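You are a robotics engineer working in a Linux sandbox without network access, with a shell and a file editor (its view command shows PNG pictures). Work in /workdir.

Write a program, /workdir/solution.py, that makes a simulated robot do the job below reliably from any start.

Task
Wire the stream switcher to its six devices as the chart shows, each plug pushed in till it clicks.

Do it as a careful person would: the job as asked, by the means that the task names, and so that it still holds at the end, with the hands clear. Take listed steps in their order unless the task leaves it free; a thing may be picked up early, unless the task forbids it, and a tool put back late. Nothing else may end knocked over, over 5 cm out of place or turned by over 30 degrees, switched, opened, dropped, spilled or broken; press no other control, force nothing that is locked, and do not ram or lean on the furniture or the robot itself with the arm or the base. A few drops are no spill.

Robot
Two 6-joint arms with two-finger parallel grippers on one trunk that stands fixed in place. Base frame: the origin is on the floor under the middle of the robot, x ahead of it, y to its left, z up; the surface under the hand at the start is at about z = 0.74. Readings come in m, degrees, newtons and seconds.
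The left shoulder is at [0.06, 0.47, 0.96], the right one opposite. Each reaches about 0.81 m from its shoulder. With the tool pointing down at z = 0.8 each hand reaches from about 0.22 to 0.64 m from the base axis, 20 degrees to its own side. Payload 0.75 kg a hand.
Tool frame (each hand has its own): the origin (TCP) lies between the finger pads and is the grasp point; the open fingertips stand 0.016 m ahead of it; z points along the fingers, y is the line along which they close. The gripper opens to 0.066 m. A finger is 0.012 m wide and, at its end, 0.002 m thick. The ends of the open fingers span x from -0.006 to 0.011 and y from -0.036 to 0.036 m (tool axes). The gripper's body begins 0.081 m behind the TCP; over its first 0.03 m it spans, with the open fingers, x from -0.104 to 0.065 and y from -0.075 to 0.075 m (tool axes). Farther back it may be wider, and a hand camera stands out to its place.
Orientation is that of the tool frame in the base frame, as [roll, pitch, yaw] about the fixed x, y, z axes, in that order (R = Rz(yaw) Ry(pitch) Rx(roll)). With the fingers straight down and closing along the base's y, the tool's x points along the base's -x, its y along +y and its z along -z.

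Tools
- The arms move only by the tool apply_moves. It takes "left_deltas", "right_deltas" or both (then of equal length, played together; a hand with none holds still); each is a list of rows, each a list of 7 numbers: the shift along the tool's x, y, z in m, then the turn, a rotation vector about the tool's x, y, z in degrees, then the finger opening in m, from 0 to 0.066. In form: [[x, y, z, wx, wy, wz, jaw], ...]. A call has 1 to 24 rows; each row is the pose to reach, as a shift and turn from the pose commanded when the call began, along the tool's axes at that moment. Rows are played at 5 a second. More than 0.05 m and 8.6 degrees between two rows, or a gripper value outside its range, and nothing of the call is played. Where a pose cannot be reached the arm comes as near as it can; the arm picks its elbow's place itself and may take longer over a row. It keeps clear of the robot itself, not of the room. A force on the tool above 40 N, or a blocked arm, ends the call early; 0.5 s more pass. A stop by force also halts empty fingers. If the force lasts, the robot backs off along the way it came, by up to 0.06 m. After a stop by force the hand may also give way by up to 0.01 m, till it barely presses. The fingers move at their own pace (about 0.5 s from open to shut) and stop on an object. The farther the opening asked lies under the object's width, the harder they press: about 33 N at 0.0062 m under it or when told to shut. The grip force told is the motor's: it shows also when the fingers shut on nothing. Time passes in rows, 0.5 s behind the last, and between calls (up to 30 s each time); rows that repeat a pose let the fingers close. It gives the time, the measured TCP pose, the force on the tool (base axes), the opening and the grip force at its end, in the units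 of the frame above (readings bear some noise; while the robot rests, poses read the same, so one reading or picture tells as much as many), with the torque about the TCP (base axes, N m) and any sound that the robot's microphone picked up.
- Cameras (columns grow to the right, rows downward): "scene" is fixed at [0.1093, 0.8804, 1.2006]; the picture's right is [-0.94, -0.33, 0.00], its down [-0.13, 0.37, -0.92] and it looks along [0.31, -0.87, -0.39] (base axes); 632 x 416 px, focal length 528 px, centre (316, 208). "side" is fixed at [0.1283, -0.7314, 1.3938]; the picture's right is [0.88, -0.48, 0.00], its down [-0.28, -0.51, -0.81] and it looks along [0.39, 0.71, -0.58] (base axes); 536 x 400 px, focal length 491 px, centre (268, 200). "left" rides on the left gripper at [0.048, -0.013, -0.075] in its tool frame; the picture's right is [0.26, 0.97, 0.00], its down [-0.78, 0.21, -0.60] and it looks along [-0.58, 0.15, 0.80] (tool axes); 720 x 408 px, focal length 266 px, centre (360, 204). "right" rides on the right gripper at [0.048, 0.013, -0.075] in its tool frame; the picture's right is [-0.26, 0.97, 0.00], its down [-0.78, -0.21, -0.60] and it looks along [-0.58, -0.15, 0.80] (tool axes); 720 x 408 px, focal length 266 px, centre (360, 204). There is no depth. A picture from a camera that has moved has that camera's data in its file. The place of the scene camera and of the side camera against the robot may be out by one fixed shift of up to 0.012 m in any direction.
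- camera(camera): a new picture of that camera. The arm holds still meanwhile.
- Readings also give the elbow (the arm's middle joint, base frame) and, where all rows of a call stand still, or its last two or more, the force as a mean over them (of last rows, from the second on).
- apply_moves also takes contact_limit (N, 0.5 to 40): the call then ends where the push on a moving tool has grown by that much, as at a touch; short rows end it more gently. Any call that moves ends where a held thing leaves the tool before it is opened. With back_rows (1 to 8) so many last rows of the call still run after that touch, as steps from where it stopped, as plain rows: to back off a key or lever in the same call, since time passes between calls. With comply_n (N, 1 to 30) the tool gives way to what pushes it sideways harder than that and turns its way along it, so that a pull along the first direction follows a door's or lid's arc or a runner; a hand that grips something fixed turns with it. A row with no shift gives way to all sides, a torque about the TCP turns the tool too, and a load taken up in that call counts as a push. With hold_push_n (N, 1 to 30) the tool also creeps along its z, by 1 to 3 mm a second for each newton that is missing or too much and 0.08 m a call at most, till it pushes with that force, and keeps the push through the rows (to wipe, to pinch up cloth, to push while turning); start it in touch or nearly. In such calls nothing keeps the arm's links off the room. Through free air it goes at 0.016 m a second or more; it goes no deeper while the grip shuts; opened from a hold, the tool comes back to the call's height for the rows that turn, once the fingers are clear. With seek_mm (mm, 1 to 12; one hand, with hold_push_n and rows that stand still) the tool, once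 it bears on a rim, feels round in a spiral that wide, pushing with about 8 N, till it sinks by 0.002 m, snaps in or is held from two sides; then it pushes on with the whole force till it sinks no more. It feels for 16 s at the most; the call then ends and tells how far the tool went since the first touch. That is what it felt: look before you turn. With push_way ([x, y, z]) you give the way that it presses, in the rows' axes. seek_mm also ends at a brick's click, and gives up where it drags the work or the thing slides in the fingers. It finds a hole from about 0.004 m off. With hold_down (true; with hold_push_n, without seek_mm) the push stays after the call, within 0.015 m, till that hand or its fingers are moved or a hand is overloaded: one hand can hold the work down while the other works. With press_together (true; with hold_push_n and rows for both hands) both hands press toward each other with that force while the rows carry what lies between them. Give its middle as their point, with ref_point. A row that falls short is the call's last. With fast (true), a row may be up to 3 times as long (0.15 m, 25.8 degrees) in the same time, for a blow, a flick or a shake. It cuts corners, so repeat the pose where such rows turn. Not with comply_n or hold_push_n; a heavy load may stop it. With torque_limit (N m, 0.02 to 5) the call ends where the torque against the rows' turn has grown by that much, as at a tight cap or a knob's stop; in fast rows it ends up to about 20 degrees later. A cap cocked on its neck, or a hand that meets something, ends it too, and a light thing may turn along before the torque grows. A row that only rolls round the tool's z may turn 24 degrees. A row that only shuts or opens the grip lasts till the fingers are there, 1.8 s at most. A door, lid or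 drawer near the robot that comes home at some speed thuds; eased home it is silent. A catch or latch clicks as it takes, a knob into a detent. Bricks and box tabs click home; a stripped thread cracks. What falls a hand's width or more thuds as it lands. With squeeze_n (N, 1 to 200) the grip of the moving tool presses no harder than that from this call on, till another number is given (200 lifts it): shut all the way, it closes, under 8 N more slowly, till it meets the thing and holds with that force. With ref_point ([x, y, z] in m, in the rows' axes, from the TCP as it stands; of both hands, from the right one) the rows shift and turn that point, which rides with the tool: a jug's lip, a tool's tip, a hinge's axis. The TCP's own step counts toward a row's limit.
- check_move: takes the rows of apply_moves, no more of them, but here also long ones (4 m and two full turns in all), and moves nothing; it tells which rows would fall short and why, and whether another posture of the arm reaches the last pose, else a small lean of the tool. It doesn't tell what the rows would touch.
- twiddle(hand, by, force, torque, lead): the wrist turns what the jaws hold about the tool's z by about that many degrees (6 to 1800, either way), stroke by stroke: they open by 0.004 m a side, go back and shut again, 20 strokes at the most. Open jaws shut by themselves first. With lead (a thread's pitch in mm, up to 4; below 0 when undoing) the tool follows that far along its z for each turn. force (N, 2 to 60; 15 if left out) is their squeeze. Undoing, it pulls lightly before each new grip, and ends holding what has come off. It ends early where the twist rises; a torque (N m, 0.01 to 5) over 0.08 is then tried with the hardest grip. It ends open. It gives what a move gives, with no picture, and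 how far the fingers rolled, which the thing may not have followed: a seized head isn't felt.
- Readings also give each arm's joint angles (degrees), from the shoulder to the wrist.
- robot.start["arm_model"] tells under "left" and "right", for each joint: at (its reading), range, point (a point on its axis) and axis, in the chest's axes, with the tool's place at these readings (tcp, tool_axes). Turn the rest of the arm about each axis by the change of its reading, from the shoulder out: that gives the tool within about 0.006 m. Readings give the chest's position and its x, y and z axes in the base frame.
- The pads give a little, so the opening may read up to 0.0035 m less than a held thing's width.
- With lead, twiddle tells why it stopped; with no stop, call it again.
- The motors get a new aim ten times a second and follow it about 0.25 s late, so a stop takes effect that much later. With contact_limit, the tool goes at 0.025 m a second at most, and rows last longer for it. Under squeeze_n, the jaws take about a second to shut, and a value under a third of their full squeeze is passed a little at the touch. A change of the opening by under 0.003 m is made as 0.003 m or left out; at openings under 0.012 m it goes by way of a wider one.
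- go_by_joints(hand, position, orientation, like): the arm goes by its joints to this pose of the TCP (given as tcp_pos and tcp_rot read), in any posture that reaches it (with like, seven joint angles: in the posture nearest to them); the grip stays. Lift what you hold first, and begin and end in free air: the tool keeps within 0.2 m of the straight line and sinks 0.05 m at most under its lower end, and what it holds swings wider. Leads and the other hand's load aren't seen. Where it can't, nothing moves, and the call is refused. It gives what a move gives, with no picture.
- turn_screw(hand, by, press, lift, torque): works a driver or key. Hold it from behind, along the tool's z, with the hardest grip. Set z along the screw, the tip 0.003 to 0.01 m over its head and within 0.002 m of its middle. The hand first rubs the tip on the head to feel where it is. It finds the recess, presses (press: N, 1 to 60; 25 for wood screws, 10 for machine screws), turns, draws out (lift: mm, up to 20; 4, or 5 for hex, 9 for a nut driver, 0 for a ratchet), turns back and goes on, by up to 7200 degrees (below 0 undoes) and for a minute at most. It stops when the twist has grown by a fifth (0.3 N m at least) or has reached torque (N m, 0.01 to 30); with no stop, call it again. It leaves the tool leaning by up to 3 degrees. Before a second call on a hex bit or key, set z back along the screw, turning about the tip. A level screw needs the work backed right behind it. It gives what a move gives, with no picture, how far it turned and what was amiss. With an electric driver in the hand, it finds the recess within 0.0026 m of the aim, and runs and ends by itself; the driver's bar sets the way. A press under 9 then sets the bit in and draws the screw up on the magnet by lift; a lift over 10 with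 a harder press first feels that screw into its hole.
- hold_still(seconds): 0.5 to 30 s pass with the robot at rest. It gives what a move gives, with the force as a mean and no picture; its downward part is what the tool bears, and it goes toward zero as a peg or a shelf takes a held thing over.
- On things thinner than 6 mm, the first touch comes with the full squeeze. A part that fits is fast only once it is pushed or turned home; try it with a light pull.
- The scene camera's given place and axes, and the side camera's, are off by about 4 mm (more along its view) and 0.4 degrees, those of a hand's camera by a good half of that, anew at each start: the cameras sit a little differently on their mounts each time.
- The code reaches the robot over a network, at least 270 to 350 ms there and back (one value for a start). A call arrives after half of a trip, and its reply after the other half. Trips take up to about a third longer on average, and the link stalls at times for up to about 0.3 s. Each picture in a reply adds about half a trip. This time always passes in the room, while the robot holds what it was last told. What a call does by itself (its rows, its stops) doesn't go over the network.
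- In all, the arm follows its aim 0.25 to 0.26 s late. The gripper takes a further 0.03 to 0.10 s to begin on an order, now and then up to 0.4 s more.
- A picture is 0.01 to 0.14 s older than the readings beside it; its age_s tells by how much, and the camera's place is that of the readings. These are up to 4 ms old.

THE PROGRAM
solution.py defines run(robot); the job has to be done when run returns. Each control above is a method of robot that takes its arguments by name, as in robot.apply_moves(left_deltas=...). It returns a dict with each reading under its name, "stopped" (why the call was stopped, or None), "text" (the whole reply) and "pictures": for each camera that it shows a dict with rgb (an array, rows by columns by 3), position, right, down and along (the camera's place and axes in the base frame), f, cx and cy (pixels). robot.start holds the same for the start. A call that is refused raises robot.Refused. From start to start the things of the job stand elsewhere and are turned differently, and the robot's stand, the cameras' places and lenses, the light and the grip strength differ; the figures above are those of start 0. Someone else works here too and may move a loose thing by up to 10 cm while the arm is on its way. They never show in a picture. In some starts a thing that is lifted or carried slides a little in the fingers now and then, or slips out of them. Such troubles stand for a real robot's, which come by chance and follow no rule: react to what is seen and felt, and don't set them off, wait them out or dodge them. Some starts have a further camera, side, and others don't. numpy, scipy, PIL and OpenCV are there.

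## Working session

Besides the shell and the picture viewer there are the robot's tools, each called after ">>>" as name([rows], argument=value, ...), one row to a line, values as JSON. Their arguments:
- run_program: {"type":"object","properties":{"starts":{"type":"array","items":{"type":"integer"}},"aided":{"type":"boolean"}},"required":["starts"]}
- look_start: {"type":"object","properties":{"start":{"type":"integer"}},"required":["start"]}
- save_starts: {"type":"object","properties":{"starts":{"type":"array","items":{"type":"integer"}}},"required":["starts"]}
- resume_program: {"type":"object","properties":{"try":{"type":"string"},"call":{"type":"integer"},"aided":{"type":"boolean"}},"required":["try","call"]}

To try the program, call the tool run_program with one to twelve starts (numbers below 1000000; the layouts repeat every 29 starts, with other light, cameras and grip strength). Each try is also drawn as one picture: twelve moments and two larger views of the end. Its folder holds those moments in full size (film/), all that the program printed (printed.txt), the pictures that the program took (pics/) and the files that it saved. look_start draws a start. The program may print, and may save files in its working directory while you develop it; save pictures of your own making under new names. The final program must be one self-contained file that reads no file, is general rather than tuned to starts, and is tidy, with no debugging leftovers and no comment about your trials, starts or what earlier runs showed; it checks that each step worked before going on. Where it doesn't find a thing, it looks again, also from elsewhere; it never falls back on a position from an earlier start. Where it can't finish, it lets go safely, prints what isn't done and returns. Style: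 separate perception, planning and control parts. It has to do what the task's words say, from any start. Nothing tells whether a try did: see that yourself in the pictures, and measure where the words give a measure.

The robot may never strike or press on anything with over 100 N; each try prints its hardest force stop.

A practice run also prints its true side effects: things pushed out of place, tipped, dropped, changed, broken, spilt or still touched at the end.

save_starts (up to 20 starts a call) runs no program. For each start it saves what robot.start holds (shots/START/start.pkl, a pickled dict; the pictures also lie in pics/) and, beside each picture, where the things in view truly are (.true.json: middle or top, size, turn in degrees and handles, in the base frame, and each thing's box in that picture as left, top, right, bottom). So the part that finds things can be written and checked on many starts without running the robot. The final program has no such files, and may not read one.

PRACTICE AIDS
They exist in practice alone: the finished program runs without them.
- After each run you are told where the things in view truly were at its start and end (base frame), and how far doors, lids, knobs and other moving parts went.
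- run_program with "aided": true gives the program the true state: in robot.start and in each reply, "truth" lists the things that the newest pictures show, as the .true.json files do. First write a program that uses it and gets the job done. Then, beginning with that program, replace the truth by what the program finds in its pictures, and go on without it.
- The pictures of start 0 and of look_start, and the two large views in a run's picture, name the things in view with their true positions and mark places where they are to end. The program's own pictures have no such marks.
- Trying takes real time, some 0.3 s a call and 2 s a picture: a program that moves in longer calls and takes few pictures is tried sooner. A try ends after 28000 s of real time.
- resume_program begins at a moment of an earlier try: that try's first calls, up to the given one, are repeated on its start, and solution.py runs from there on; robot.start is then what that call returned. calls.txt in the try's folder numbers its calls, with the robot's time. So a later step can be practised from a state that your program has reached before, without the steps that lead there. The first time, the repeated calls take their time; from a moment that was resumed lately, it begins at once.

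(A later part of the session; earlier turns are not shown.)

View /workdir/view/a.png

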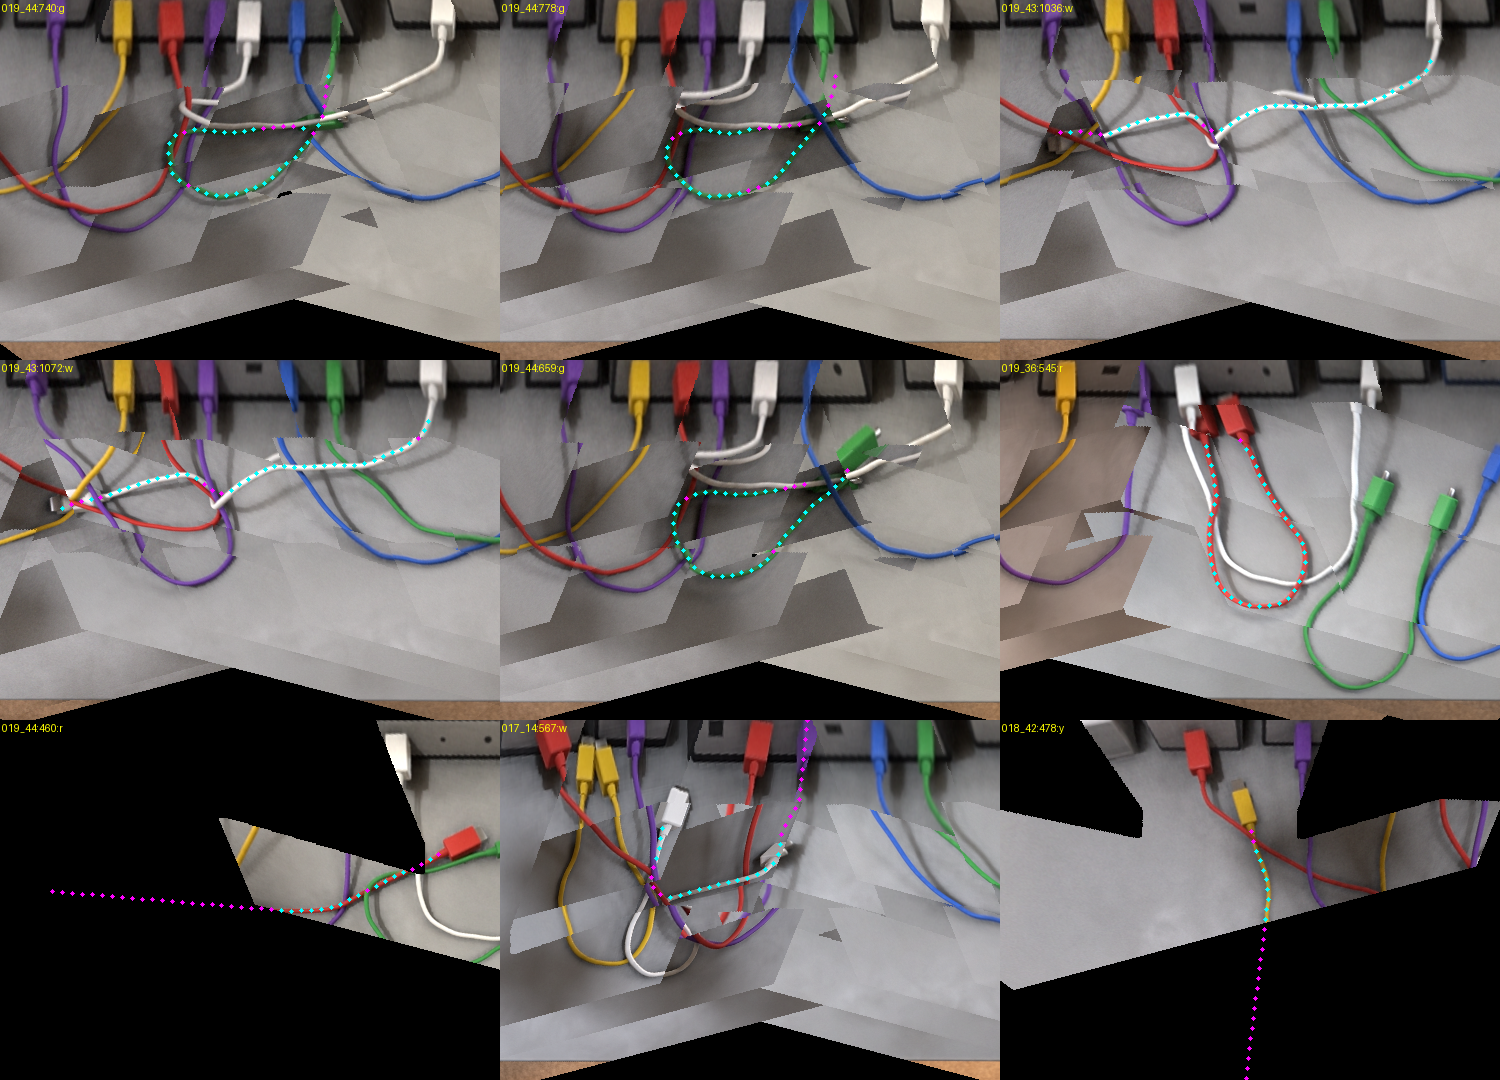

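```bash
cd /workdir; wc -l src/p*.py dev/hooks.py; cat dev/mk.sh; cat src/p5*.py
```

```text
   156 src/p1_geometry.py
    85 src/p2_things.py
   186 src/p3_edges.py
   272 src/p4_survey.py
   412 src/p5_plugs.py
   323 src/p6_planning.py
   196 src/p7_arm.py
   336 src/p8_plugging.py
   294 src/p9_job.py
    80 dev/hooks.py
  2340 total
#!/bin/bash
cd /workdir; cat src/p*.py $1 dev/hooks.py > solution.py; python3 -m py_compile solution.py


# ---------------------------------------------------------------- perception: plugs
# A plug's state is its shift and turn about the middle of its body, and the blur (pixels) by
# which it looks thicker than it is. Its pose is in the base frame or, while held, in the tool's.

MIDDLE = frame((-17 * MM, 0, 0))
UNITS = np.array([MM, MM, MM, DEG, DEG, DEG, 1])
GUESSED = UNITS * [8, 8, 2.5, 4, 5, 15, 0.3]
LYING_FLAT = UNITS * [5, 5, 0.6, 1, 1.2, 8, 0.3]
ROLLED = UNITS * [5, 5, 1.5, 10, 5, 8, 0.3]
NEW_VIEW = UNITS * [2, 2, 0.8, 1, 1, 3, 0.3]
GRASPED_FLAT = UNITS * [3, 0.6, 0.4, 1.2, 0.8, 1.5, 0.3]
GRASPED = UNITS * [3, 0.6, 1.5, 1.2, 4, 1.5, 0.3]
IN_SOCKET = UNITS * [4, 1, 0.5, 1, 1, 2, 0.3]
ASKEW_IN_SOCKET = UNITS * [4, 4, 0.5, 8, 3, 6, 0.3]
STEADY = UNITS * [0.12, 0.15, 0.12, 0.4, 0.4, 0.4, 0.3]
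PUSHED_BACK = UNITS * [3, 0.1, 0.05, 0.1, 0.1, 0.1, 0.3]
TIPPED = UNITS * [0.4, 0.15, 0.4, 0.4, 8, 0.4, 0.3]
SLID = UNITS * [4, 0.3, 3, 1, 5, 1, 0.2]

# share: how much of its outline a picture bears out; seen: how much is in view; engaged: its tip is in a socket.
Plug = namedtuple("Plug", "colour pose doubt blur share seen engaged", defaults=(np.zeros((7, 7)), 0, 0, 0, False))


def middle_of(plug):
    return (plug.pose @ MIDDLE)[:3, 3]


def tip_of(plug):
    return plug.pose @ frame((tip_length(plug.colour), 0, 0))


def shifted(plug, pose):
    """A plug carried over into another frame."""
    return plug._replace(pose=pose @ plug.pose)


def lying(colour, x, y, heading):
    return Plug(colour, level((x, y, TABLE + CHART[colour].body[2] * MM / 2), heading))


def flattened(plug):
    return lying(plug.colour, *plug.pose[:2, 3], heading_of(plug.pose))


def seated(plug):
    """A plug set level at the height of the sockets."""
    return Plug(plug.colour, level((*plug.pose[:2, 3], SOCKET_HEIGHT), heading_of(plug.pose)), engaged=True)


def rolled(plug, roll):
    """A plug that rests on one of its long edges."""
    pose = flattened(plug).pose @ frame(turn=(roll, 0, 0))
    return Plug(plug.colour, raised(pose, TABLE - place(pose, plug_pieces(plug.colour)[0])[:, 2].min()))


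def reversed_plug(plug):
    return Plug(plug.colour, flattened(plug).pose @ MIDDLE @ level((0, 0, 0), np.pi) @ inverse(MIDDLE))


def is_sunk(plug):
    """Whether a pose would put a plug into the table."""
    return place(plug.pose, plug_pieces(plug.colour)[0])[:, 2].min() < TABLE - 2.5 * MM


def squared(plug):
    """A plug in the tool's frame, set square between the pads."""
    (x, _, z), axis = middle_of(plug), plug.pose[:3, 0]
    pose = frame((x, 0, z)) @ inverse(leaning(np.arctan2(axis[2], -axis[0]))) @ inverse(MIDDLE)
    return Plug(plug.colour, pose, engaged=plug.engaged)


def plug_edges(sight, tone, hidden, plug, pose, reach):
    body, boot, tip = plug_pieces(plug.colour)
    neck, beyond = sight.outline(boot, pose, 2.5), hidden | sight.cover([body], pose, 2)
    sides = neck[0][:, 0] > boot[:, 0].min() + MM
    edges = [sight.edges(tone, sight.outline(body, pose, 2.5), hidden | sight.cover([boot], pose, 2), reach),
             sight.edges(tone, [part[sides] for part in neck], beyond, reach)]
    if tip_length(plug.colour) > 0.02 and not plug.engaged:
        point = sight.outline(tip, pose, 1)
        end = point[0][:, 0] > tip_length(plug.colour) - 2 * MM
        edges.append(sight.edges(sight.grey, [part[end] for part in point], beyond, min(reach, 5), 0))
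    return join(edges)


def fit_plug(sight, camera, plug, drift, reaches=(8, 5, 3, 2), pitch=0.0):
    """Refine a plug that may have drifted by so much; it is given in the same frame as the camera."""
    tone, hidden = sight.tone(plug.colour), sight.hidden | sight.other_leads(plug.colour)
    seen_from = inverse(camera) @ plug.pose @ MIDDLE
    per_pixel = length(seen_from[:3, 3]) / sight.focal / (np.array(CHART[plug.colour].body) * MM / 2)

    def poses_of(state):
        return [seen_from @ twist(state) @ np.diag([*(1 + state[6] * per_pixel), 1]) @ inverse(MIDDLE)]

    prior = Estimate(np.r_[np.zeros(6), plug.blur], plug.doubt + np.diag(drift ** 2))
    (state, doubt), [(good, expected)] = fit_edges(
        sight, prior, poses_of, lambda poses, reach: [plug_edges(sight, tone, hidden, plug, poses[0], reach)],
        reaches, prior.value + [0, 0, 0, 0, pitch, 0, 0])
    pose = seen_from @ twist(state) @ inverse(MIDDLE)
    pixels = sight.outline(plug_pieces(plug.colour)[0], pose)[1]
    seen = sight.shows(pixels, hidden).sum() / max(len(pixels), 1)
    return Plug(plug.colour, camera @ pose, doubt, state[6], good / max(expected, 1), seen, plug.engaged)


def preferred(likely, others, margin):
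    """The best of the likely fits, unless another one is better by a margin."""
    best = max(likely, key=merit)
    return max([best] + [other for other in others if merit(other) > merit(best) + margin], key=merit)


def fit_resting(sight, camera, plug):
    """A plug seen again from nearer; on the table it most likely lies flat."""
    plug = plug._replace(blur=0)
    fits = [fit_plug(sight, camera, plug, NEW_VIEW), fit_plug(sight, camera, plug, GUESSED, (16, 10, 6, 3, 2))]
    if plug.engaged:
        return preferred(fits[:1], fits[1:], 0.1)
    flat = [fit_plug(sight, camera, flattened(plug), LYING_FLAT, reaches)
            for reaches in ((7, 4, 3, 2), (14, 9, 5, 3, 2))]
    best = preferred(flat, [fit for fit in fits if not is_sunk(fit)], 0.08)
    _, width, height = CHART[plug.colour].body
    rolls = () if best.share > 0.88 else (0, 30, -30) if width == height else (0, 30, -30, 60, -60, 90)
    fits = [fit_plug(sight, camera, rolled(plug, roll * DEG), ROLLED, (10, 6, 4, 3, 2)) for roll in rolls]
    return preferred([best], [fit for fit in fits if not is_sunk(fit)], 0.12)


def fit_grasped(sight, mount, tool, plug):
    """A plug just taken, in the tool's frame; it may have lain flat or with one end up."""
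    reaches, seen = (10, 6, 4, 3, 2), squared(shifted(plug, inverse(tool)))
    fits = [fit_plug(sight, mount, seen, GRASPED, reaches, pitch * DEG) for pitch in (0, 6, -6)]
    if middle_of(plug)[2] - middle_of(flattened(plug))[2] > 2 * MM or abs(plug.pose[2, 0]) > 4 * DEG:
        return preferred(fits[:1], fits[1:], 0.05)
    seen = squared(shifted(flattened(plug), inverse(tool)))
    flat = [fit_plug(sight, mount, seen, GRASPED_FLAT, reaches[first:]) for first in (0, 2)]
    return preferred(flat, [fit for fit in fits if not is_sunk(shifted(fit, tool))], 0.12)


def is_slip(mount, first, second):
    """Whether a held plug can have moved so, and visibly; along the camera's view, little can be seen."""
    ends = [(0, 0, 0), (-BODY * MM, 0, 0)]
    before, after = (place(plug.pose, ends) - mount[:3, 3] for plug in (first, second))
    across = (length(np.cross(after, before)) / length(before)).max()
    return 0.6 * MM < across < 5.5 * MM and length(untwist(inverse(first.pose) @ second.pose)[3:]) < 10 * DEG


def fit_held(sight, mount, grasped):
    """The held plug as it was grasped, unless the picture shows that it has slid; also tells whether it has."""
    grasped = grasped._replace(doubt=np.zeros((7, 7)))
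    steady = fit_plug(sight, mount, grasped, STEADY * (0.1 if grasped.engaged else 1) ** (UNITS < 1), (4, 3, 2))
    if steady.share > 0.85:
        return steady, False
    tipped = [(TIPPED, (7, 4, 3, 2), pitch) for pitch in (0, 6, -6)]
    if grasped.engaged:
        trials = [([(PUSHED_BACK, (7, 4, 3, 2), 0)], 0.17), (tipped, 0.35)]
    else:
        trials = [(tipped, 0.17), ([(SLID, (7, 4, 3, 2), 0), (SLID, (20, 13, 8, 4, 3, 2), 0)], 0.17)]
    best = steady
    for trial, margin in trials:
        fits = [fit_plug(sight, mount, grasped, drift, reaches, pitch * DEG) for drift, reaches, pitch in trial]
        best = preferred([best], [fit for fit in fits if fit.share > 0.75 and is_slip(mount, grasped, fit)], margin)
    return best, best is not steady


def lies_over(sight, mount, plug):
    """Whether another lead lies on a held plug between the fingers or before them; glare looks like a white one."""
    _, width, height = CHART[plug.colour].body
    top = np.vstack([section((width - 2, 0), x) for x in (-1, -18)]) + [0, 0, height * MM / 2]
    top, rear = (sight.cover([face], inverse(mount) @ plug.pose, 0) > sight.hidden
                 for face in (top, section((width - 4, height - 4), -BODY)))
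    coloured = cv2.erode(sight.other_leads(plug.colour), disc(7))
    pale = (sight.likeness("white") > 0.5) & (plug.colour != "white")
    return coloured[top].sum() > 20 or min(pale[top].sum(), pale[rear].sum()) > 40


def seat_of(survey, sight, box, colour):
    """The plug in a socket as a picture shows it, or None; and whether the socket is seen to be open."""
    camera, socket = survey.camera(sight), survey.socket(box, colour)
    guesses = [Plug(colour, socket @ frame((-gap, 0, 0)), engaged=True)
               for gap in np.arange(0, tip_length(colour), 4 * MM)]
    plug = preferred([fit_plug(sight, camera, guess, IN_SOCKET, (5, 3, 2)) for guess in guesses],
                     [fit_plug(sight, camera, guess, ASKEW_IN_SOCKET, (14, 8, 5, 3, 2)) for guess in guesses], 0.12)
    pose = inverse(camera) @ socket
    hole = sight.edges(sight.grey, sight.outline(section(CHART[colour].socket, -0.3), pose, 1.5), sight.hidden, 2, -1)
    found = plug.share > 0.7 and plug.seen > 0.5
    return plug if found else None, not found and sight.agreement(hole, pose) > max(0.75 * hole.expected, 5)


def refind_by_plug(survey, sight, box, colour):
    """Look for a box that has been pulled away by the plug that sticks in it; tells whether it was found."""
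    camera, fingers = survey.camera(sight), sight.hidden
    plan = Plan(sight, camera, fingers, lambda ys: survey.fronts(ys) + 0.03, (SOCKET_HEIGHT, SOCKET_HEIGHT))
    for _, guess in plan.plug_guesses(colour, plan.likeness(colour)):
        plug = fit_plug(sight, camera, seated(guess), LYING_FLAT)
        moves = survey.moves_to(box, colour, *plug.pose[:2, 3], (heading_of(plug.pose), survey.part(box)[2]))
        sight.hidden = fingers | sight.other_leads(None) | sight.cover(plug_pieces(colour), inverse(camera) @ plug.pose, 4)
        found = plug.share > 0.75 and survey.follow(sight, box, moves, (3 * MM, 3 * MM, 6 * DEG), 0.85)
        sight.hidden = fingers
        if found:
            return True
    return False


class Plan:
    """The table in one picture, as seen from straight above; rows run along x, columns along y."""

    CELL = 1.5 * MM
    CORNER = np.array([0.14, -0.72])
    SHAPE = (320, 960)
    # The plan's height at the boxes and away from them: for leads that lie loose, and for plugged-in ones.
    FLAT, HANGING = (TABLE + 8 * MM, TABLE + 8 * MM), (SOCKET_HEIGHT, TABLE + 8 * MM)

    def __init__(self, sight, camera, hidden, fronts, heights):
        cells = self.CORNER + np.moveaxis(np.indices(self.SHAPE), 0, -1) * self.CELL
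        before = fronts(cells[0, :, 1]) - cells[..., 0]
        points = place(inverse(camera), np.dstack([cells, np.interp(before, (0.05, 0.13), heights)]))
        self.sight, self.pixels = sight, sight.project(points)
        self.shown = sight.shows(self.pixels, hidden) & (points[..., 2] > 0.03)
        self.seen = self.shown & (length(points) < 0.42) & (before > 0)

    @classmethod
    def cells(cls, points):
        """Columns and rows of points on the table."""
        return ((points[..., :2] - cls.CORNER) / cls.CELL)[..., ::-1] + 0.5

    def likeness(self, colour):
        likeness = sample(self.sight.likeness(colour), self.pixels) * self.seen
        if colour not in HUES:
            grey = sample(self.sight.grey, self.pixels)
            bare = np.float32(likeness > 0.7)
            filled = np.where(bare, grey, cv2.blur(grey * bare, (31, 31)) / (cv2.blur(bare, (31, 31)) + 1e-6))
            ground = cv2.medianBlur(np.uint8(np.clip(filled, 0, 255)), 41)
            likeness *= np.clip((grey / (ground + 5.0) - 1.08) / 0.17, 0, 1)
        return likeness

    def plug_guesses(self, colour, likeness):
        """Scores and plugs for the thick patches of a colour that have a cord at one end only."""
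        size = CHART[colour].body
        thick = cv2.morphologyEx(likeness, cv2.MORPH_OPEN, disc(5))
        along, across = np.meshgrid(np.arange(-size[0] - 24, 14, 1.5), np.arange(-19.5, 20, 1.5))
        body = (along > -size[0]) & (along < 0) & (abs(across) < size[1] / 2)
        cord = (along < -size[0] - 3) & (abs(across) < 3)
        clear = ((abs(across) > size[1] / 2 + 4) & (abs(across) < size[1] / 2 + 9) & (along < 0)
                 | (along > 5) & (abs(across) < size[1] / 2))
        headings = np.arange(-18, 18) * 10 * DEG
        ways = np.c_[np.cos(headings), np.sin(headings)][:, None]
        sides = ways[..., ::-1] * [-1, 1]
        parts = [(image, MM * (ways * along[part, None] + sides * across[part, None]), weight)
                 for image, part, weight in ((thick, body, 1), (likeness, cord, 0.5), (likeness, clear, -1))]
        patches, guesses = cv2.blur(thick, (7, 7)), []
        while patches.max() > 0.35 and len(guesses) < 6:
            row, column = np.unravel_index(patches.argmax(), self.SHAPE)
            cv2.circle(patches, (int(column), int(row)), 9, 0, -1)
            trials = []
            for ahead, aside in product(range(3, size[0], 3), (-3, 0, 3)):
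                fronts = self.CORNER + self.CELL * np.array([row, column]) + MM * (ahead * ways + aside * sides)
                score = sum(weight * sample(image, self.cells(fronts + offsets)).mean(1)
                            for image, offsets, weight in parts)
                trials.append((score.max(), *fronts[score.argmax(), 0], headings[score.argmax()]))
            guesses.append(max(trials))
        return [(score, lying(colour, *spot)) for score, *spot in guesses if score > 0.4]

    def shows_way(self, plug, likeness):
        """Whether a plug's cord is seen, or else that none leaves its front: a metal tip looks like a cord's start."""
        cord = taken(likeness, plug, np.arange(-BODY - 30, -BODY - 12) * MM, np.arange(-12, 13) * MM)
        return cord.sum() > 25 or taken(np.float32(self.shown), plug, np.arange(12, 25) * MM, [0]).mean() > 0.5


def taken(plan, plug, along, across):
    """What a plan holds on a grid in a plug's frame."""
    grid = np.dstack([*np.meshgrid(along, across), np.zeros((len(across), len(along)))])
    return sample(plan, Plan.cells(place(flattened(plug).pose, grid)))


class Table:
    """What lies on the table: the loose plugs of each lead and the cords."""

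    def __init__(self, survey):
        self.survey = survey
        self.loose = {colour: [] for colour in CHART}
        self.cords = {colour: np.zeros(Plan.SHAPE, np.float32) for colour in CHART}
        self.fresh, self.seen = [], np.zeros(Plan.SHAPE, bool)

    def doubt_all(self):
        """Note that anything may have moved since it was seen."""
        self.fresh, self.seen = [], np.zeros(Plan.SHAPE, bool)

    def plugs(self):
        return sum(self.loose.values(), [])

    def open_sockets(self, colour):
        """The boxes that still want a plug of this lead, from left to right."""
        boxes = [box for box in ("switcher", CHART[colour].device)
                 if box in self.survey.known and (box, colour) not in self.survey.filled]
        return sorted(boxes, key=lambda box: -self.survey.socket(box, colour)[1, 3])

    def wanted(self, colour):
        """How many plugs of a lead are in no socket."""
        return 2 - sum(lead == colour for _, lead in self.survey.filled)

    def is_fresh(self, plug):
        return any(plug is other for other in self.fresh)

    def forget(self, plug):
        self.loose[plug.colour] = [other for other in self.loose[plug.colour] if other is not plug]

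    def update(self, sight):
        """Take in a picture from above."""
        camera, hidden = self.survey.camera(sight), sight.hidden | self.survey.filled_mask(sight)

        def cover(plugs, parts=slice(None)):
            pieces = [place(plug.pose, piece) for plug in plugs for piece in plug_pieces(plug.colour)[parts]]
            return sight.cover(pieces, inverse(camera), 3)

        flat, hanging = (Plan(sight, camera, hidden, self.survey.fronts, kind) for kind in (Plan.FLAT, Plan.HANGING))
        tips, self.seen = np.zeros_like(hidden), self.seen | flat.seen
        for colour in (*HUES, "white"):
            wanted = self.wanted(colour)
            plan = flat if wanted else hanging
            likeness = plan.likeness(colour)
            found = find_plugs(sight, camera, plan, colour, likeness)[:wanted] if wanted else []
            self.merge(colour, found, plan, wanted)
            tips |= cover(found, slice(2, 3))
            explained = cover(found) | tips * (colour == "white")
            self.cords[colour][plan.seen] = (likeness * (1 - sample(explained, plan.pixels)))[plan.seen]

    def merge(self, colour, found, plan, wanted):
        """Put newly found plugs in the place of those that the picture should have shown."""
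        kept = []
        for old in self.loose[colour]:
            twin = next((new for new in found if length(middle_of(new) - middle_of(old)) < 0.015), None)
            outline = plan.cells(place(old.pose, plug_pieces(colour)[0]))[None]
            if twin is None and sample(np.float32(plan.seen), outline).mean() < 0.9:
                kept.append(old)
            elif twin is not None and self.is_fresh(old) and merit(old) > merit(twin):
                found = [old if new is twin else new for new in found]
        self.fresh += found
        self.loose[colour] = sorted(found + kept, key=lambda plug: -merit(plug) - 0.2 * self.is_fresh(plug))[:wanted]

    def obstacles(self, plug, own_cord=True):
        """Plan of the cords and of all plugs but one; those in sockets stand high and count as wider."""
        obstacles = np.max([cords for colour, cords in self.cords.items() if own_cord or colour != plug.colour], 0)
        pieces = [place(other.pose, piece) for other in self.plugs() if other is not plug
                  for piece in plug_pieces(other.colour)]
        for box, colour in self.survey.filled:
            outline = np.vstack([section((CHART[colour].body[1] + 12, 0), x) for x in (0, -BODY - 4)])
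            pieces.append(place(self.survey.socket(box, colour), np.vstack([outline, section((12, 0), -BODY - 3 * BOOT)])))
        for piece in pieces:
            cv2.fillConvexPoly(obstacles, cv2.convexHull(np.int32(Plan.cells(piece))), 1.5)
        return obstacles


def merit(plug):
    return plug.share * (0.5 + 0.5 * plug.seen)


def find_plugs(sight, camera, plan, colour, likeness):
    """The plugs of one colour that lie on the table in a picture, the surest first."""
    fits = [(score, fit_plug(sight, camera, guess, GUESSED)) for score, guess in plan.plug_guesses(colour, likeness)]
    plugs = []
    for score, plug in sorted(fits, key=lambda fit: -fit[0] - merit(fit[1])):
        if (plug.share > 0.6 and plug.seen > 0.55 and score + merit(plug) > 1.35 and plan.shows_way(plug, likeness)
                and all(length(middle_of(plug) - middle_of(other)) > 0.012 for other in plugs)):
            plugs.append(plug)
    return plugs


# ---------------------------------------------------------------- perception: cords
# A cord is a list of knots. A knot's place is a plug-like frame on the cord that heads for the plug
# from whose front its distance is counted.

Knot = namedtuple("Knot", "distance place")
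KNOT_PITCH = 10 * MM


def trace_cord(table, plug):
    """Follow a plug's cord over its whole length, on the best guess where it is hidden."""
    own = table.cords[plug.colour] * table.seen
    others = np.max([cords for colour, cords in table.cords.items() if colour != plug.colour], 0)
    hidden = np.maximum(cv2.dilate(others, disc(3)), ~table.seen)
    worth = np.maximum(2 * cv2.GaussianBlur(own, (0, 0), 1) - 0.8, 0.9 * hidden - 0.8)
    turns, asides = np.arange(-32, 33, 8) * DEG, np.arange(-12, 13, 2) * MM
    starts = place(flattened(plug).pose, [(-(BODY + BOOT - 1) * MM, aside, 0) for aside in asides])
    paths = np.c_[starts[:, :2], np.full(len(starts), heading_of(plug.pose))][:, None]
    scores = -(asides / (12 * MM if plug.engaged else 3 * MM)) ** 2
    for _ in range(round(CORD * MM / KNOT_PITCH)):
        ends, bends = np.repeat(paths[:, -1], len(turns), 0), np.tile(turns, len(paths))
        ends[:, 2] += bends
        steps = -KNOT_PITCH * np.c_[np.cos(ends[:, 2]), np.sin(ends[:, 2])]
        along = ends[:, None, :2] + steps[:, None] * [[1 / 3], [2 / 3], [1]]
        ends[:, :2] += steps
        scores = np.repeat(scores, len(turns)) + sample(worth, Plan.cells(along)).mean(1) - 1.5 * bends ** 2
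        best = np.argsort(-scores)
        _, distinct = np.unique(np.round(ends[best] / (2.5 * MM, 2.5 * MM, 16 * DEG)), axis=0, return_index=True)
        best = best[np.sort(distinct)[:400]]
        paths, scores = np.hstack([paths[best // len(turns)], ends[best, None]]), scores[best]
    return [Knot((BODY + BOOT - 1) * MM + k * KNOT_PITCH, lying(plug.colour, *end)) for k, end in enumerate(paths[0])]


def is_visible(table, knot):
    cords = table.cords[knot.place.colour] * table.seen
    return taken(cords, knot.place, np.arange(-4, 5) * MM, np.arange(-2, 3) * MM).mean() > 0.4


def passes_under(table, cord, other):
    """The distances along a cord at which it is seen to pass under another lead's."""
    own, top = (table.cords[colour] * table.seen for colour in (cord[0].place.colour, other))
    along, distances = np.arange(KNOT_PITCH - MM, -MM / 2, -MM), []
    for knot in cord[1:]:
        cover = (taken(top, knot.place, along, np.arange(-1, 2) * MM).mean(0)
                 - taken(own, knot.place, along, np.arange(-3, 4) * MM).max(0))
        distances += list(knot.distance - along[cover > 0.25])
    return [last for last, following in zip(distances, distances[1:] + [np.inf]) if following > last + 12 * MM]
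```

```bash
cd /workdir; cat src/p6*.py
```

```text
# ---------------------------------------------------------------- planning: grips

Grip = namedtuple("Grip", "hand lean back")

PINCH = MM * np.array([3.5, 0, 11])
FINGER_END = MM * np.array([8.4, 0, 16.5])
HAND_BODY = np.array(list(product(np.linspace(-0.104, 0.065, 8), (-0.075, 0, 0.075), (-0.081,))))
FINGER_FRONTS = MM * np.array([(x, side * y, z) for x, y, z in ((-2.5, 15, 17), (-11, 23, -3), (-20, 30, -23))
                               for side in (1, -1)])
LEANS = np.arange(10, 47, 3) * DEG
BEST_LEAN = 31 * DEG
# Distances from a plug's front at which it can be held, with what each costs.
BACKS = {18 * MM: 0, 24 * MM: 0.7, 12 * MM: 1, 28 * MM: 2}
GRIPS = [Grip(*grip) for grip in product(HANDS, LEANS, BACKS)]
CORD_GRIPS = [Grip(hand, lean * DEG, 0) for hand, lean in product(HANDS, (25, 10, 0, 40))]
CARRY_HEIGHT = TABLE + 55 * MM


def tool_at(x, y, z, lean=0.0, heading=0.0):
    return level((x, y, z), heading) @ leaning(lean)


def grip_pose(colour, grip):
    """The tool in the frame of a plug that it holds, with its fingers ending just over the plug's underside."""
    turn = leaning(grip.lean)
    height = -CHART[colour].body[2] * MM / 2 + 1.5 * MM - place(turn, FINGER_END)[2]
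    return frame((-grip.back - place(turn, PINCH)[0], 0, height)) @ turn


def hover_pose(pose, distance):
    return pose @ frame((0, 0, -distance))


def reach_margin(survey, hand, pose):
    """How far the joints are from their limits and the wrist from turning over; below 0 if out of reach."""
    chain = survey.chains[hand]
    joints, miss = survey.joints_for(hand, pose, chain.posture(pose))
    if miss > 0.5 * MM or abs(joints[5]) > 155 * DEG:
        return -1.0
    return min(chain.slack(joints), joints[4] - 10 * DEG, joints[3] + 110 * DEG, 55 * DEG - joints[3])


def within_reach(survey, hand, start, goal, margin=0.0):
    """The last pose in reach on the way from one pose to another."""
    poses = reversed(between(start, goal, 0.008))
    return next((pose for pose in poses if reach_margin(survey, hand, pose) > margin), start)


def is_clear(survey, pose):
    """Whether the hand stays over the table, the plugged-in leads and the boxes, and its fingers before the boxes."""
    body, fingers = place(pose, HAND_BODY), place(pose, FINGER_FRONTS)
    behind = body[:, 0] - survey.fronts(body[:, 1])
    heights = np.select([behind > 0.025, behind > -0.008, behind > -0.06], [0.13, 0.058, 0.035], 0.015)
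    return (body[:, 2] > TABLE + heights).all() and (fingers[:, 0] < survey.fronts(fingers[:, 1]) - 2 * MM).all()


def pose_cost(survey, hand, pose):
    margin = reach_margin(survey, hand, pose) if is_clear(survey, pose) else -1
    return np.inf if margin < 0 else 3 * max(0, 1 - margin / (6 * DEG)) ** 2


def grip_cost(grip):
    return BACKS.get(grip.back, 0) + ((grip.lean - BEST_LEAN) / (14 * DEG)) ** 2


def pick_cost(survey, plug, grip):
    pose = flattened(plug).pose @ grip_pose(plug.colour, grip)
    cost = pose_cost(survey, grip.hand, pose)
    return cost if np.isinf(cost) else max(cost, pose_cost(survey, grip.hand, hover_pose(pose, 0.05)))


def taking_pose(survey, grip, plug):
    """The pose at which the fingers meet a plug: level or, if it rests askew, as far askew as the hand can follow."""
    if plug.engaged:
        return seated(plug).pose
    flat, hold = flattened(plug), grip_pose(plug.colour, grip)
    rise = middle_of(plug)[2] - middle_of(flat)[2]
    pose = raised(flat.pose, rise * (rise > 2 * MM))
    tilt = untwist(inverse(pose) @ plug.pose)[3:5]
    if length(tilt) > 6 * DEG and plug.share > 0.85:
        ends = FINGER_END + np.outer((1, -1), (0, body_width(plug.colour) / 2 + 5 * MM, 0))
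        for share in (1, 0.8, 0.6, 0.4, 0.2):
            askew = pose @ MIDDLE @ frame(turn=np.r_[share * tilt, 0]) @ inverse(MIDDLE)
            askew = raised(askew, max(0, TABLE + MM - place(askew @ hold, ends)[:, 2].min()))
            if pose_cost(survey, grip.hand, askew @ hold) < 2:
                return askew
    return pose


def finite(costs):
    return {key: cost for key, cost in costs.items() if np.isfinite(cost)}


def plugging_costs(survey, box, colour):
    """The grips with which a plug can be pushed home in a box that may yet slide back, with their costs."""
    costs = {}
    for grip in GRIPS:
        home, before, behind = (survey.socket(box, colour) @ frame((x, 0, 0)) @ grip_pose(colour, grip)
                                for x in (0, -0.05, 0.015))
        cost = pose_cost(survey, grip.hand, home)
        if np.isfinite(cost):
            costs[grip] = (cost + grip_cost(grip) + pose_cost(survey, grip.hand, before)
                           + 2 * np.clip(1 - reach_margin(survey, grip.hand, behind) / (3 * DEG), 0, 3))
    return finite(costs)


def finger_room(obstacles, others, plug, back, width):
    """The cost of what lies in the fingers' way or would be shut in between them, and the best gap to leave."""
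    along = np.arange(-12, 7) * MM - back
    shut_in = taken(others, plug, along[4:-2], np.arange(MM - width / 2, width / 2, MM)).sum() / 9
    options = []
    for gap, cost in ((7 * MM, 0), (4 * MM, 0.3), (2 * MM, 1)):
        strip = width / 2 + np.arange(1.5 * MM, gap + 3.5 * MM, MM)
        options.append((cost + shut_in + taken(obstacles, plug, along, np.r_[strip, -strip]).sum() / 12, gap))
    return min(options)


def crowding(obstacles, plug):
    """The cost of laying a plug down where other things lie."""
    along = np.arange(-(BODY + BOOT) * MM, tip_length(plug.colour), 2 * MM)
    return 30 * taken(obstacles, plug, along, np.arange(-24, 25, 2) * MM).mean()


def pull_distance(obstacles, plug, back):
    """How far a plug has to be drawn back to come out from under the cords that cross it."""
    along = np.arange(-back, tip_length(plug.colour), MM)
    crossed = taken(obstacles, plug, along, np.arange(-3, 4) * MM).mean(0) > 0.4
    return along[-1] - along[crossed][0] + 5 * MM if crossed.sum() > 2 else 0.0


def cord_places(cords, plug):
    """Places where a plug's cord is seen, from its boot on, each with its distance from the plug's front."""
    distance, turns = (BODY + BOOT - 1) * MM, np.arange(-40, 41, 8) * DEG
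    here = Plug(plug.colour, flattened(plug).pose @ frame((-distance, 0, 0)))
    places, unseen = [(distance, here)], 0
    while distance < 0.14 and unseen < 3:
        options = [Plug(plug.colour, here.pose @ level((0, 0, 0), turn) @ frame((-0.01, 0, 0))) for turn in turns]
        scores = [taken(cords, option, np.arange(-3, 7) * MM, np.arange(-2, 3) * MM).mean() for option in options]
        best = np.argmax(scores - 0.2 * abs(turns))
        here, distance = options[best], distance + 0.01
        if scores[best] > 0.4:
            places.append((distance, here))
        else:
            unseen += 1
    return places


def view_pose(survey, hand, x, y, height, lean=0.0, heading=0.0):
    """A pose for looking or, if it is out of reach, the nearest one on the way to it."""
    easy = tool_at(0.36, SIDE[hand] * max(0.27, SIDE[hand] * y), TABLE + height)
    return within_reach(survey, hand, easy, tool_at(x, y, TABLE + height, lean, heading), 2 * DEG)


def view_over(survey, hand, x, y, height=0.17, lean=0.0):
    """A pose from which the hand's camera looks down on a place."""
    x = np.clip(x - 0.05, 0.26, survey.part("switcher")[0] - 0.12 + 0.14 * lean)
    return view_pose(survey, hand, x, y, height, lean)


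# ---------------------------------------------------------------- planning: where the leads go

# A plug is taken with a grip, with a gap beside it, drawn back by a pull and brought to a box or a spot.
# With a grip for cords, plug and spot stand for the pinched place on a cord and for where it is dragged.
Step = namedtuple("Step", "plug grip gap pull box spot")


def cord_path(survey, colour):
    """Points (x, y) along which a lead will lie once both its plugs are in."""
    sockets = [survey.socket(box, colour) for box in ("switcher", CHART[colour].device)]
    first, second = (place(socket, np.outer(np.linspace(0, -BODY - BOOT, 6), (MM, 0, 0)))[:, :2] for socket in sockets)
    chord, share = second[-1] - first[-1], np.linspace(0, 1, 50)[:, None]
    depth = np.sqrt(3 / 16 * max((CORD * MM) ** 2 - chord @ chord, 0))
    return np.vstack([first, first[-1] + share * chord - 4 * share * (1 - share) * [depth, 0], second])


def is_within(path, plug):
    return path[:, 1].min() < middle_of(plug)[1] < path[:, 1].max()


def is_endangered(path, plug, margin=0.0):
    """Whether a lead that comes to lie along a path would cover a plug or sweep over it."""
    points = place(plug.pose, np.outer(np.linspace(-BODY * MM, tip_length(plug.colour), 6), (1, 0, 0)))[:, :2]
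    if length(points[:, None] - path).min() < body_width(plug.colour) / 2 + 0.014 + margin:
        return True
    bow = path[6:-6][np.argsort(path[6:-6, 1])]
    return is_within(path, plug) and points[0, 0] < np.interp(points[0, 1], bow[:, 1], bow[:, 0])


def lead_order(table, colours):
    """The order of some leads in which the fewest loose plugs get under cords, least of all taut ones."""
    harm = {}
    for first, later in permutations(colours, 2):
        path = cord_path(table.survey, first)
        tautness = np.ptp(path[:, 1]) / (CORD * MM)
        harm[first, later] = sum(is_endangered(path, plug) + is_within(path, plug) * (0.2 + 4 * tautness ** 4)
                                 for plug in table.loose[later]) + 10 * (table.wanted(later) < table.wanted(first))
    return min(permutations(colours), key=lambda order: sum(harm[pair] for pair in combinations(order, 2)))


def moves_of(table, colour):
    """A lead's loose plugs with their boxes, in the best order: short ways first, and none past the other plug."""
    plugs = sorted(table.loose[colour], key=lambda plug: -middle_of(plug)[1])

    def cost(move):
        start, end = middle_of(move[0])[1], table.survey.socket(move[1], colour)[1, 3]
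        return abs(end - start) + any((middle_of(plug)[1] - start) * (end - middle_of(plug)[1]) > 0 for plug in plugs)

    boxes = table.open_sockets(colour)
    return sorted((zip if len(plugs) == len(boxes) else product)(plugs, boxes), key=cost)


class Handling:
    """Works out how one loose plug can be taken, and where it can be laid down."""

    def __init__(self, table, plug, history=()):
        """The history lists the grips used on this lead so far, each with what came of it."""
        self.table, self.survey, self.plug = table, table.survey, plug
        self.recent = [outcome for _, outcome in history[-2:]]
        self.swing = (0, 0, 50, -50)[sum(outcome == "dragged" for _, outcome in history) % 4] * DEG
        self.others, obstacles = table.obstacles(plug, own_cord=False), table.obstacles(plug)
        self.rooms = {back: finger_room(obstacles, self.others, plug, back, body_width(plug.colour)) for back in BACKS}
        failed = [grip for grip, outcome in history if outcome in ("missed", "failed")]
        self.picks = finite({grip: pick_cost(self.survey, plug, grip) + self.rooms[grip.back][0]
                             + sum(0.9 for old in failed if old.back == grip.back and abs(old.lean - grip.lean) < 4 * DEG)
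                             for grip in GRIPS})

    def step(self, grip, box=None, spot=None):
        pull = pull_distance(self.others, self.plug, grip.back)
        return Step(self.plug, grip, self.rooms[grip.back][1], pull, box, spot)

    def drag(self, dearest):
        """The step that draws the plug into the open by its cord, unless it costs more than so much."""
        pinches = []
        for distance, here in cord_places(self.table.cords[self.plug.colour], self.plug):
            room, gap = finger_room(self.others, self.others, here, 0, CORD_WIDTH * MM)
            cost = room + 15 * (distance - 0.04) + max(0, abs(heading_of(here.pose)) - 1)
            pinches += [(cost + pick_cost(self.survey, here, grip) + grip_cost(grip) / 8, distance, here, grip, gap)
                        for grip in CORD_GRIPS if cost < dearest]
        for cost, distance, here, grip, gap in sorted(pinches, key=lambda pinch: pinch[0])[:12]:
            spot = self.drag_end(here, distance, grip) if cost < dearest else None
            if spot:
                return Step(here, grip, gap, 0, None, spot)
        return None

    def drag_end(self, here, distance, grip):
        """Where a pinched cord is best drawn to, so that its plug trails into a free place."""
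        colour, heading, ends = here.colour, heading_of(here.pose), []
        fixed = [place(self.survey.socket(*socket), (-(BODY + BOOT) * MM, 0, 0))
                 for socket in self.survey.filled if socket[1] == colour]
        for way, pull in product(np.arange(-75, 76, 15) * DEG, (0.045, 0.07, 0.095)):
            x, y, _ = end = place(level(here.pose[:3, 3], way), (-pull, 0, 0))
            spot = lying(colour, x, y, heading + np.clip(way / 2 - heading, -70 * DEG, 70 * DEG))
            if x > self.survey.fronts(y) - 0.22 and all(length(end - point) + distance < 0.39 for point in fixed):
                trailing = Plug(colour, spot.pose @ frame((distance, 0, 0)))
                bends = abs(way - self.swing) + abs(way - heading) / 2
                ends.append((crowding(self.others, trailing) + bends + 10 * pull, spot))
        ends.sort(key=lambda end: end[0])
        return next((spot for _, spot in ends if pick_cost(self.survey, spot, grip) < 3), None)

    def to_socket(self, box):
        """The next step toward a socket: into the open, to a spot where a better grip takes over, or straight there."""
        pushes = plugging_costs(self.survey, box, self.plug.colour)
        easiest = min(self.picks.values(), default=np.inf)
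        if not self.picks or self.recent != ["dragged"] * 2:
            drag = self.drag(easiest - 4 + 8 * (self.recent == ["missed"] * 2))
            if drag or not self.picks:
                return drag
        direct = {grip: self.picks[grip] + pushes[grip] for grip in self.picks if grip in pushes}
        grip = min(direct, key=direct.get, default=None)
        if pushes and (grip is None or direct[grip] > easiest + min(pushes.values()) + 4 and "laid" not in self.recent):
            return self.relay(box, sorted(pushes, key=pushes.get)[:2]) or grip and self.step(grip, box)
        return grip and self.step(grip, box)

    def relay(self, box, takers):
        """The step to a spot from which one of some grips can take the plug on, even if its cord turns it."""
        side, ends = SIDE[takers[0].hand], [middle_of(self.plug)[1], self.survey.socket(box, self.plug.colour)[1, 3]]
        low, high = min(*ends, 0.03 * side) - 0.05, max(*ends, 0.03 * side) + 0.05
        spots = [(cost + abs(heading), spot) for heading in (0, 20 * DEG * side)
                 for cost, spot in free_spots(self.table, self.plug, low, high, (0.05, 0.07, 0.09, 0.11, 0.13), heading)
                 if length(middle_of(spot) - middle_of(self.plug)) > 0.02]
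        least = min(cost for cost, _ in spots)
        return (self.to_spot([spot for spot in spots if spot[0] < least + 4], takers, 30 * DEG)
                or self.to_spot(spots, takers, 10 * DEG))

    def aside(self, paths):
        """The step to a spot near by that is safe from the first of some paths, and if possible from all."""
        y = middle_of(self.plug)[1]
        others = np.array([middle_of(other)[1] for other in self.table.plugs() if other is not self.plug])
        spots = [(cost + sum(is_endangered(path, spot) for path in paths)
                  + 1.5 * ((others - y) * (spot.pose[1, 3] - others) > 0).sum(), spot)
                 for cost, spot in free_spots(self.table, self.plug, y - 0.084, y + 0.085, (0.015, 0.03, 0.045, 0.06))
                 if not is_endangered(paths[0], spot, 5 * MM)]
        return self.to_spot([spot for spot in spots if spot[0] < 4],
                            [Grip(hand, lean * DEG, 18 * MM) for hand, lean in product(HANDS, (31, 40))])

    def to_spot(self, spots, takers, turn=0.0):
        """The step to the cheapest of some spots at which one of some grips can take the plug, turned by so much."""
        firsts = sorted(self.picks, key=lambda grip: self.picks[grip] + grip_cost(grip) / 2)
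        firsts = [grip for k, grip in enumerate(firsts) if all(grip[:2] != other[:2] for other in firsts[:k])]
        for _, spot in sorted(spots, key=lambda entry: entry[0]):
            if any(self.can_take(spot, grip, turn) for grip in takers):
                for grip in firsts:
                    if pick_cost(self.survey, spot, grip) < 2:
                        return self.step(grip, spot=spot)
        return None

    def can_take(self, spot, grip, turn):
        side, (x, y) = SIDE[grip.hand], spot.pose[:2, 3]
        return all(pick_cost(self.survey, lying(spot.colour, x, y - 0.015 * side, heading_of(spot.pose) + by), grip) < 1.5
                   for by in {turn, -turn})


def free_spots(table, plug, low, high, distances, heading=0.0):
    """Spots between two sideways places, with the tip some distances before the boxes, each with its cost."""
    obstacles, spots = table.obstacles(plug, own_cord=False), []
    for y, distance in product(np.arange(low, high, 0.012), distances):
        front = table.survey.fronts(y + np.array([-0.03, 0, 0.03])).min()
        spot = lying(plug.colour, front - tip_length(plug.colour) - distance, y, heading)
        cost = crowding(obstacles, spot) + 5 * abs(y - middle_of(plug)[1]) + 8 * abs(distance - np.median(distances))
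        spots.append((cost, spot))
    return spots
```

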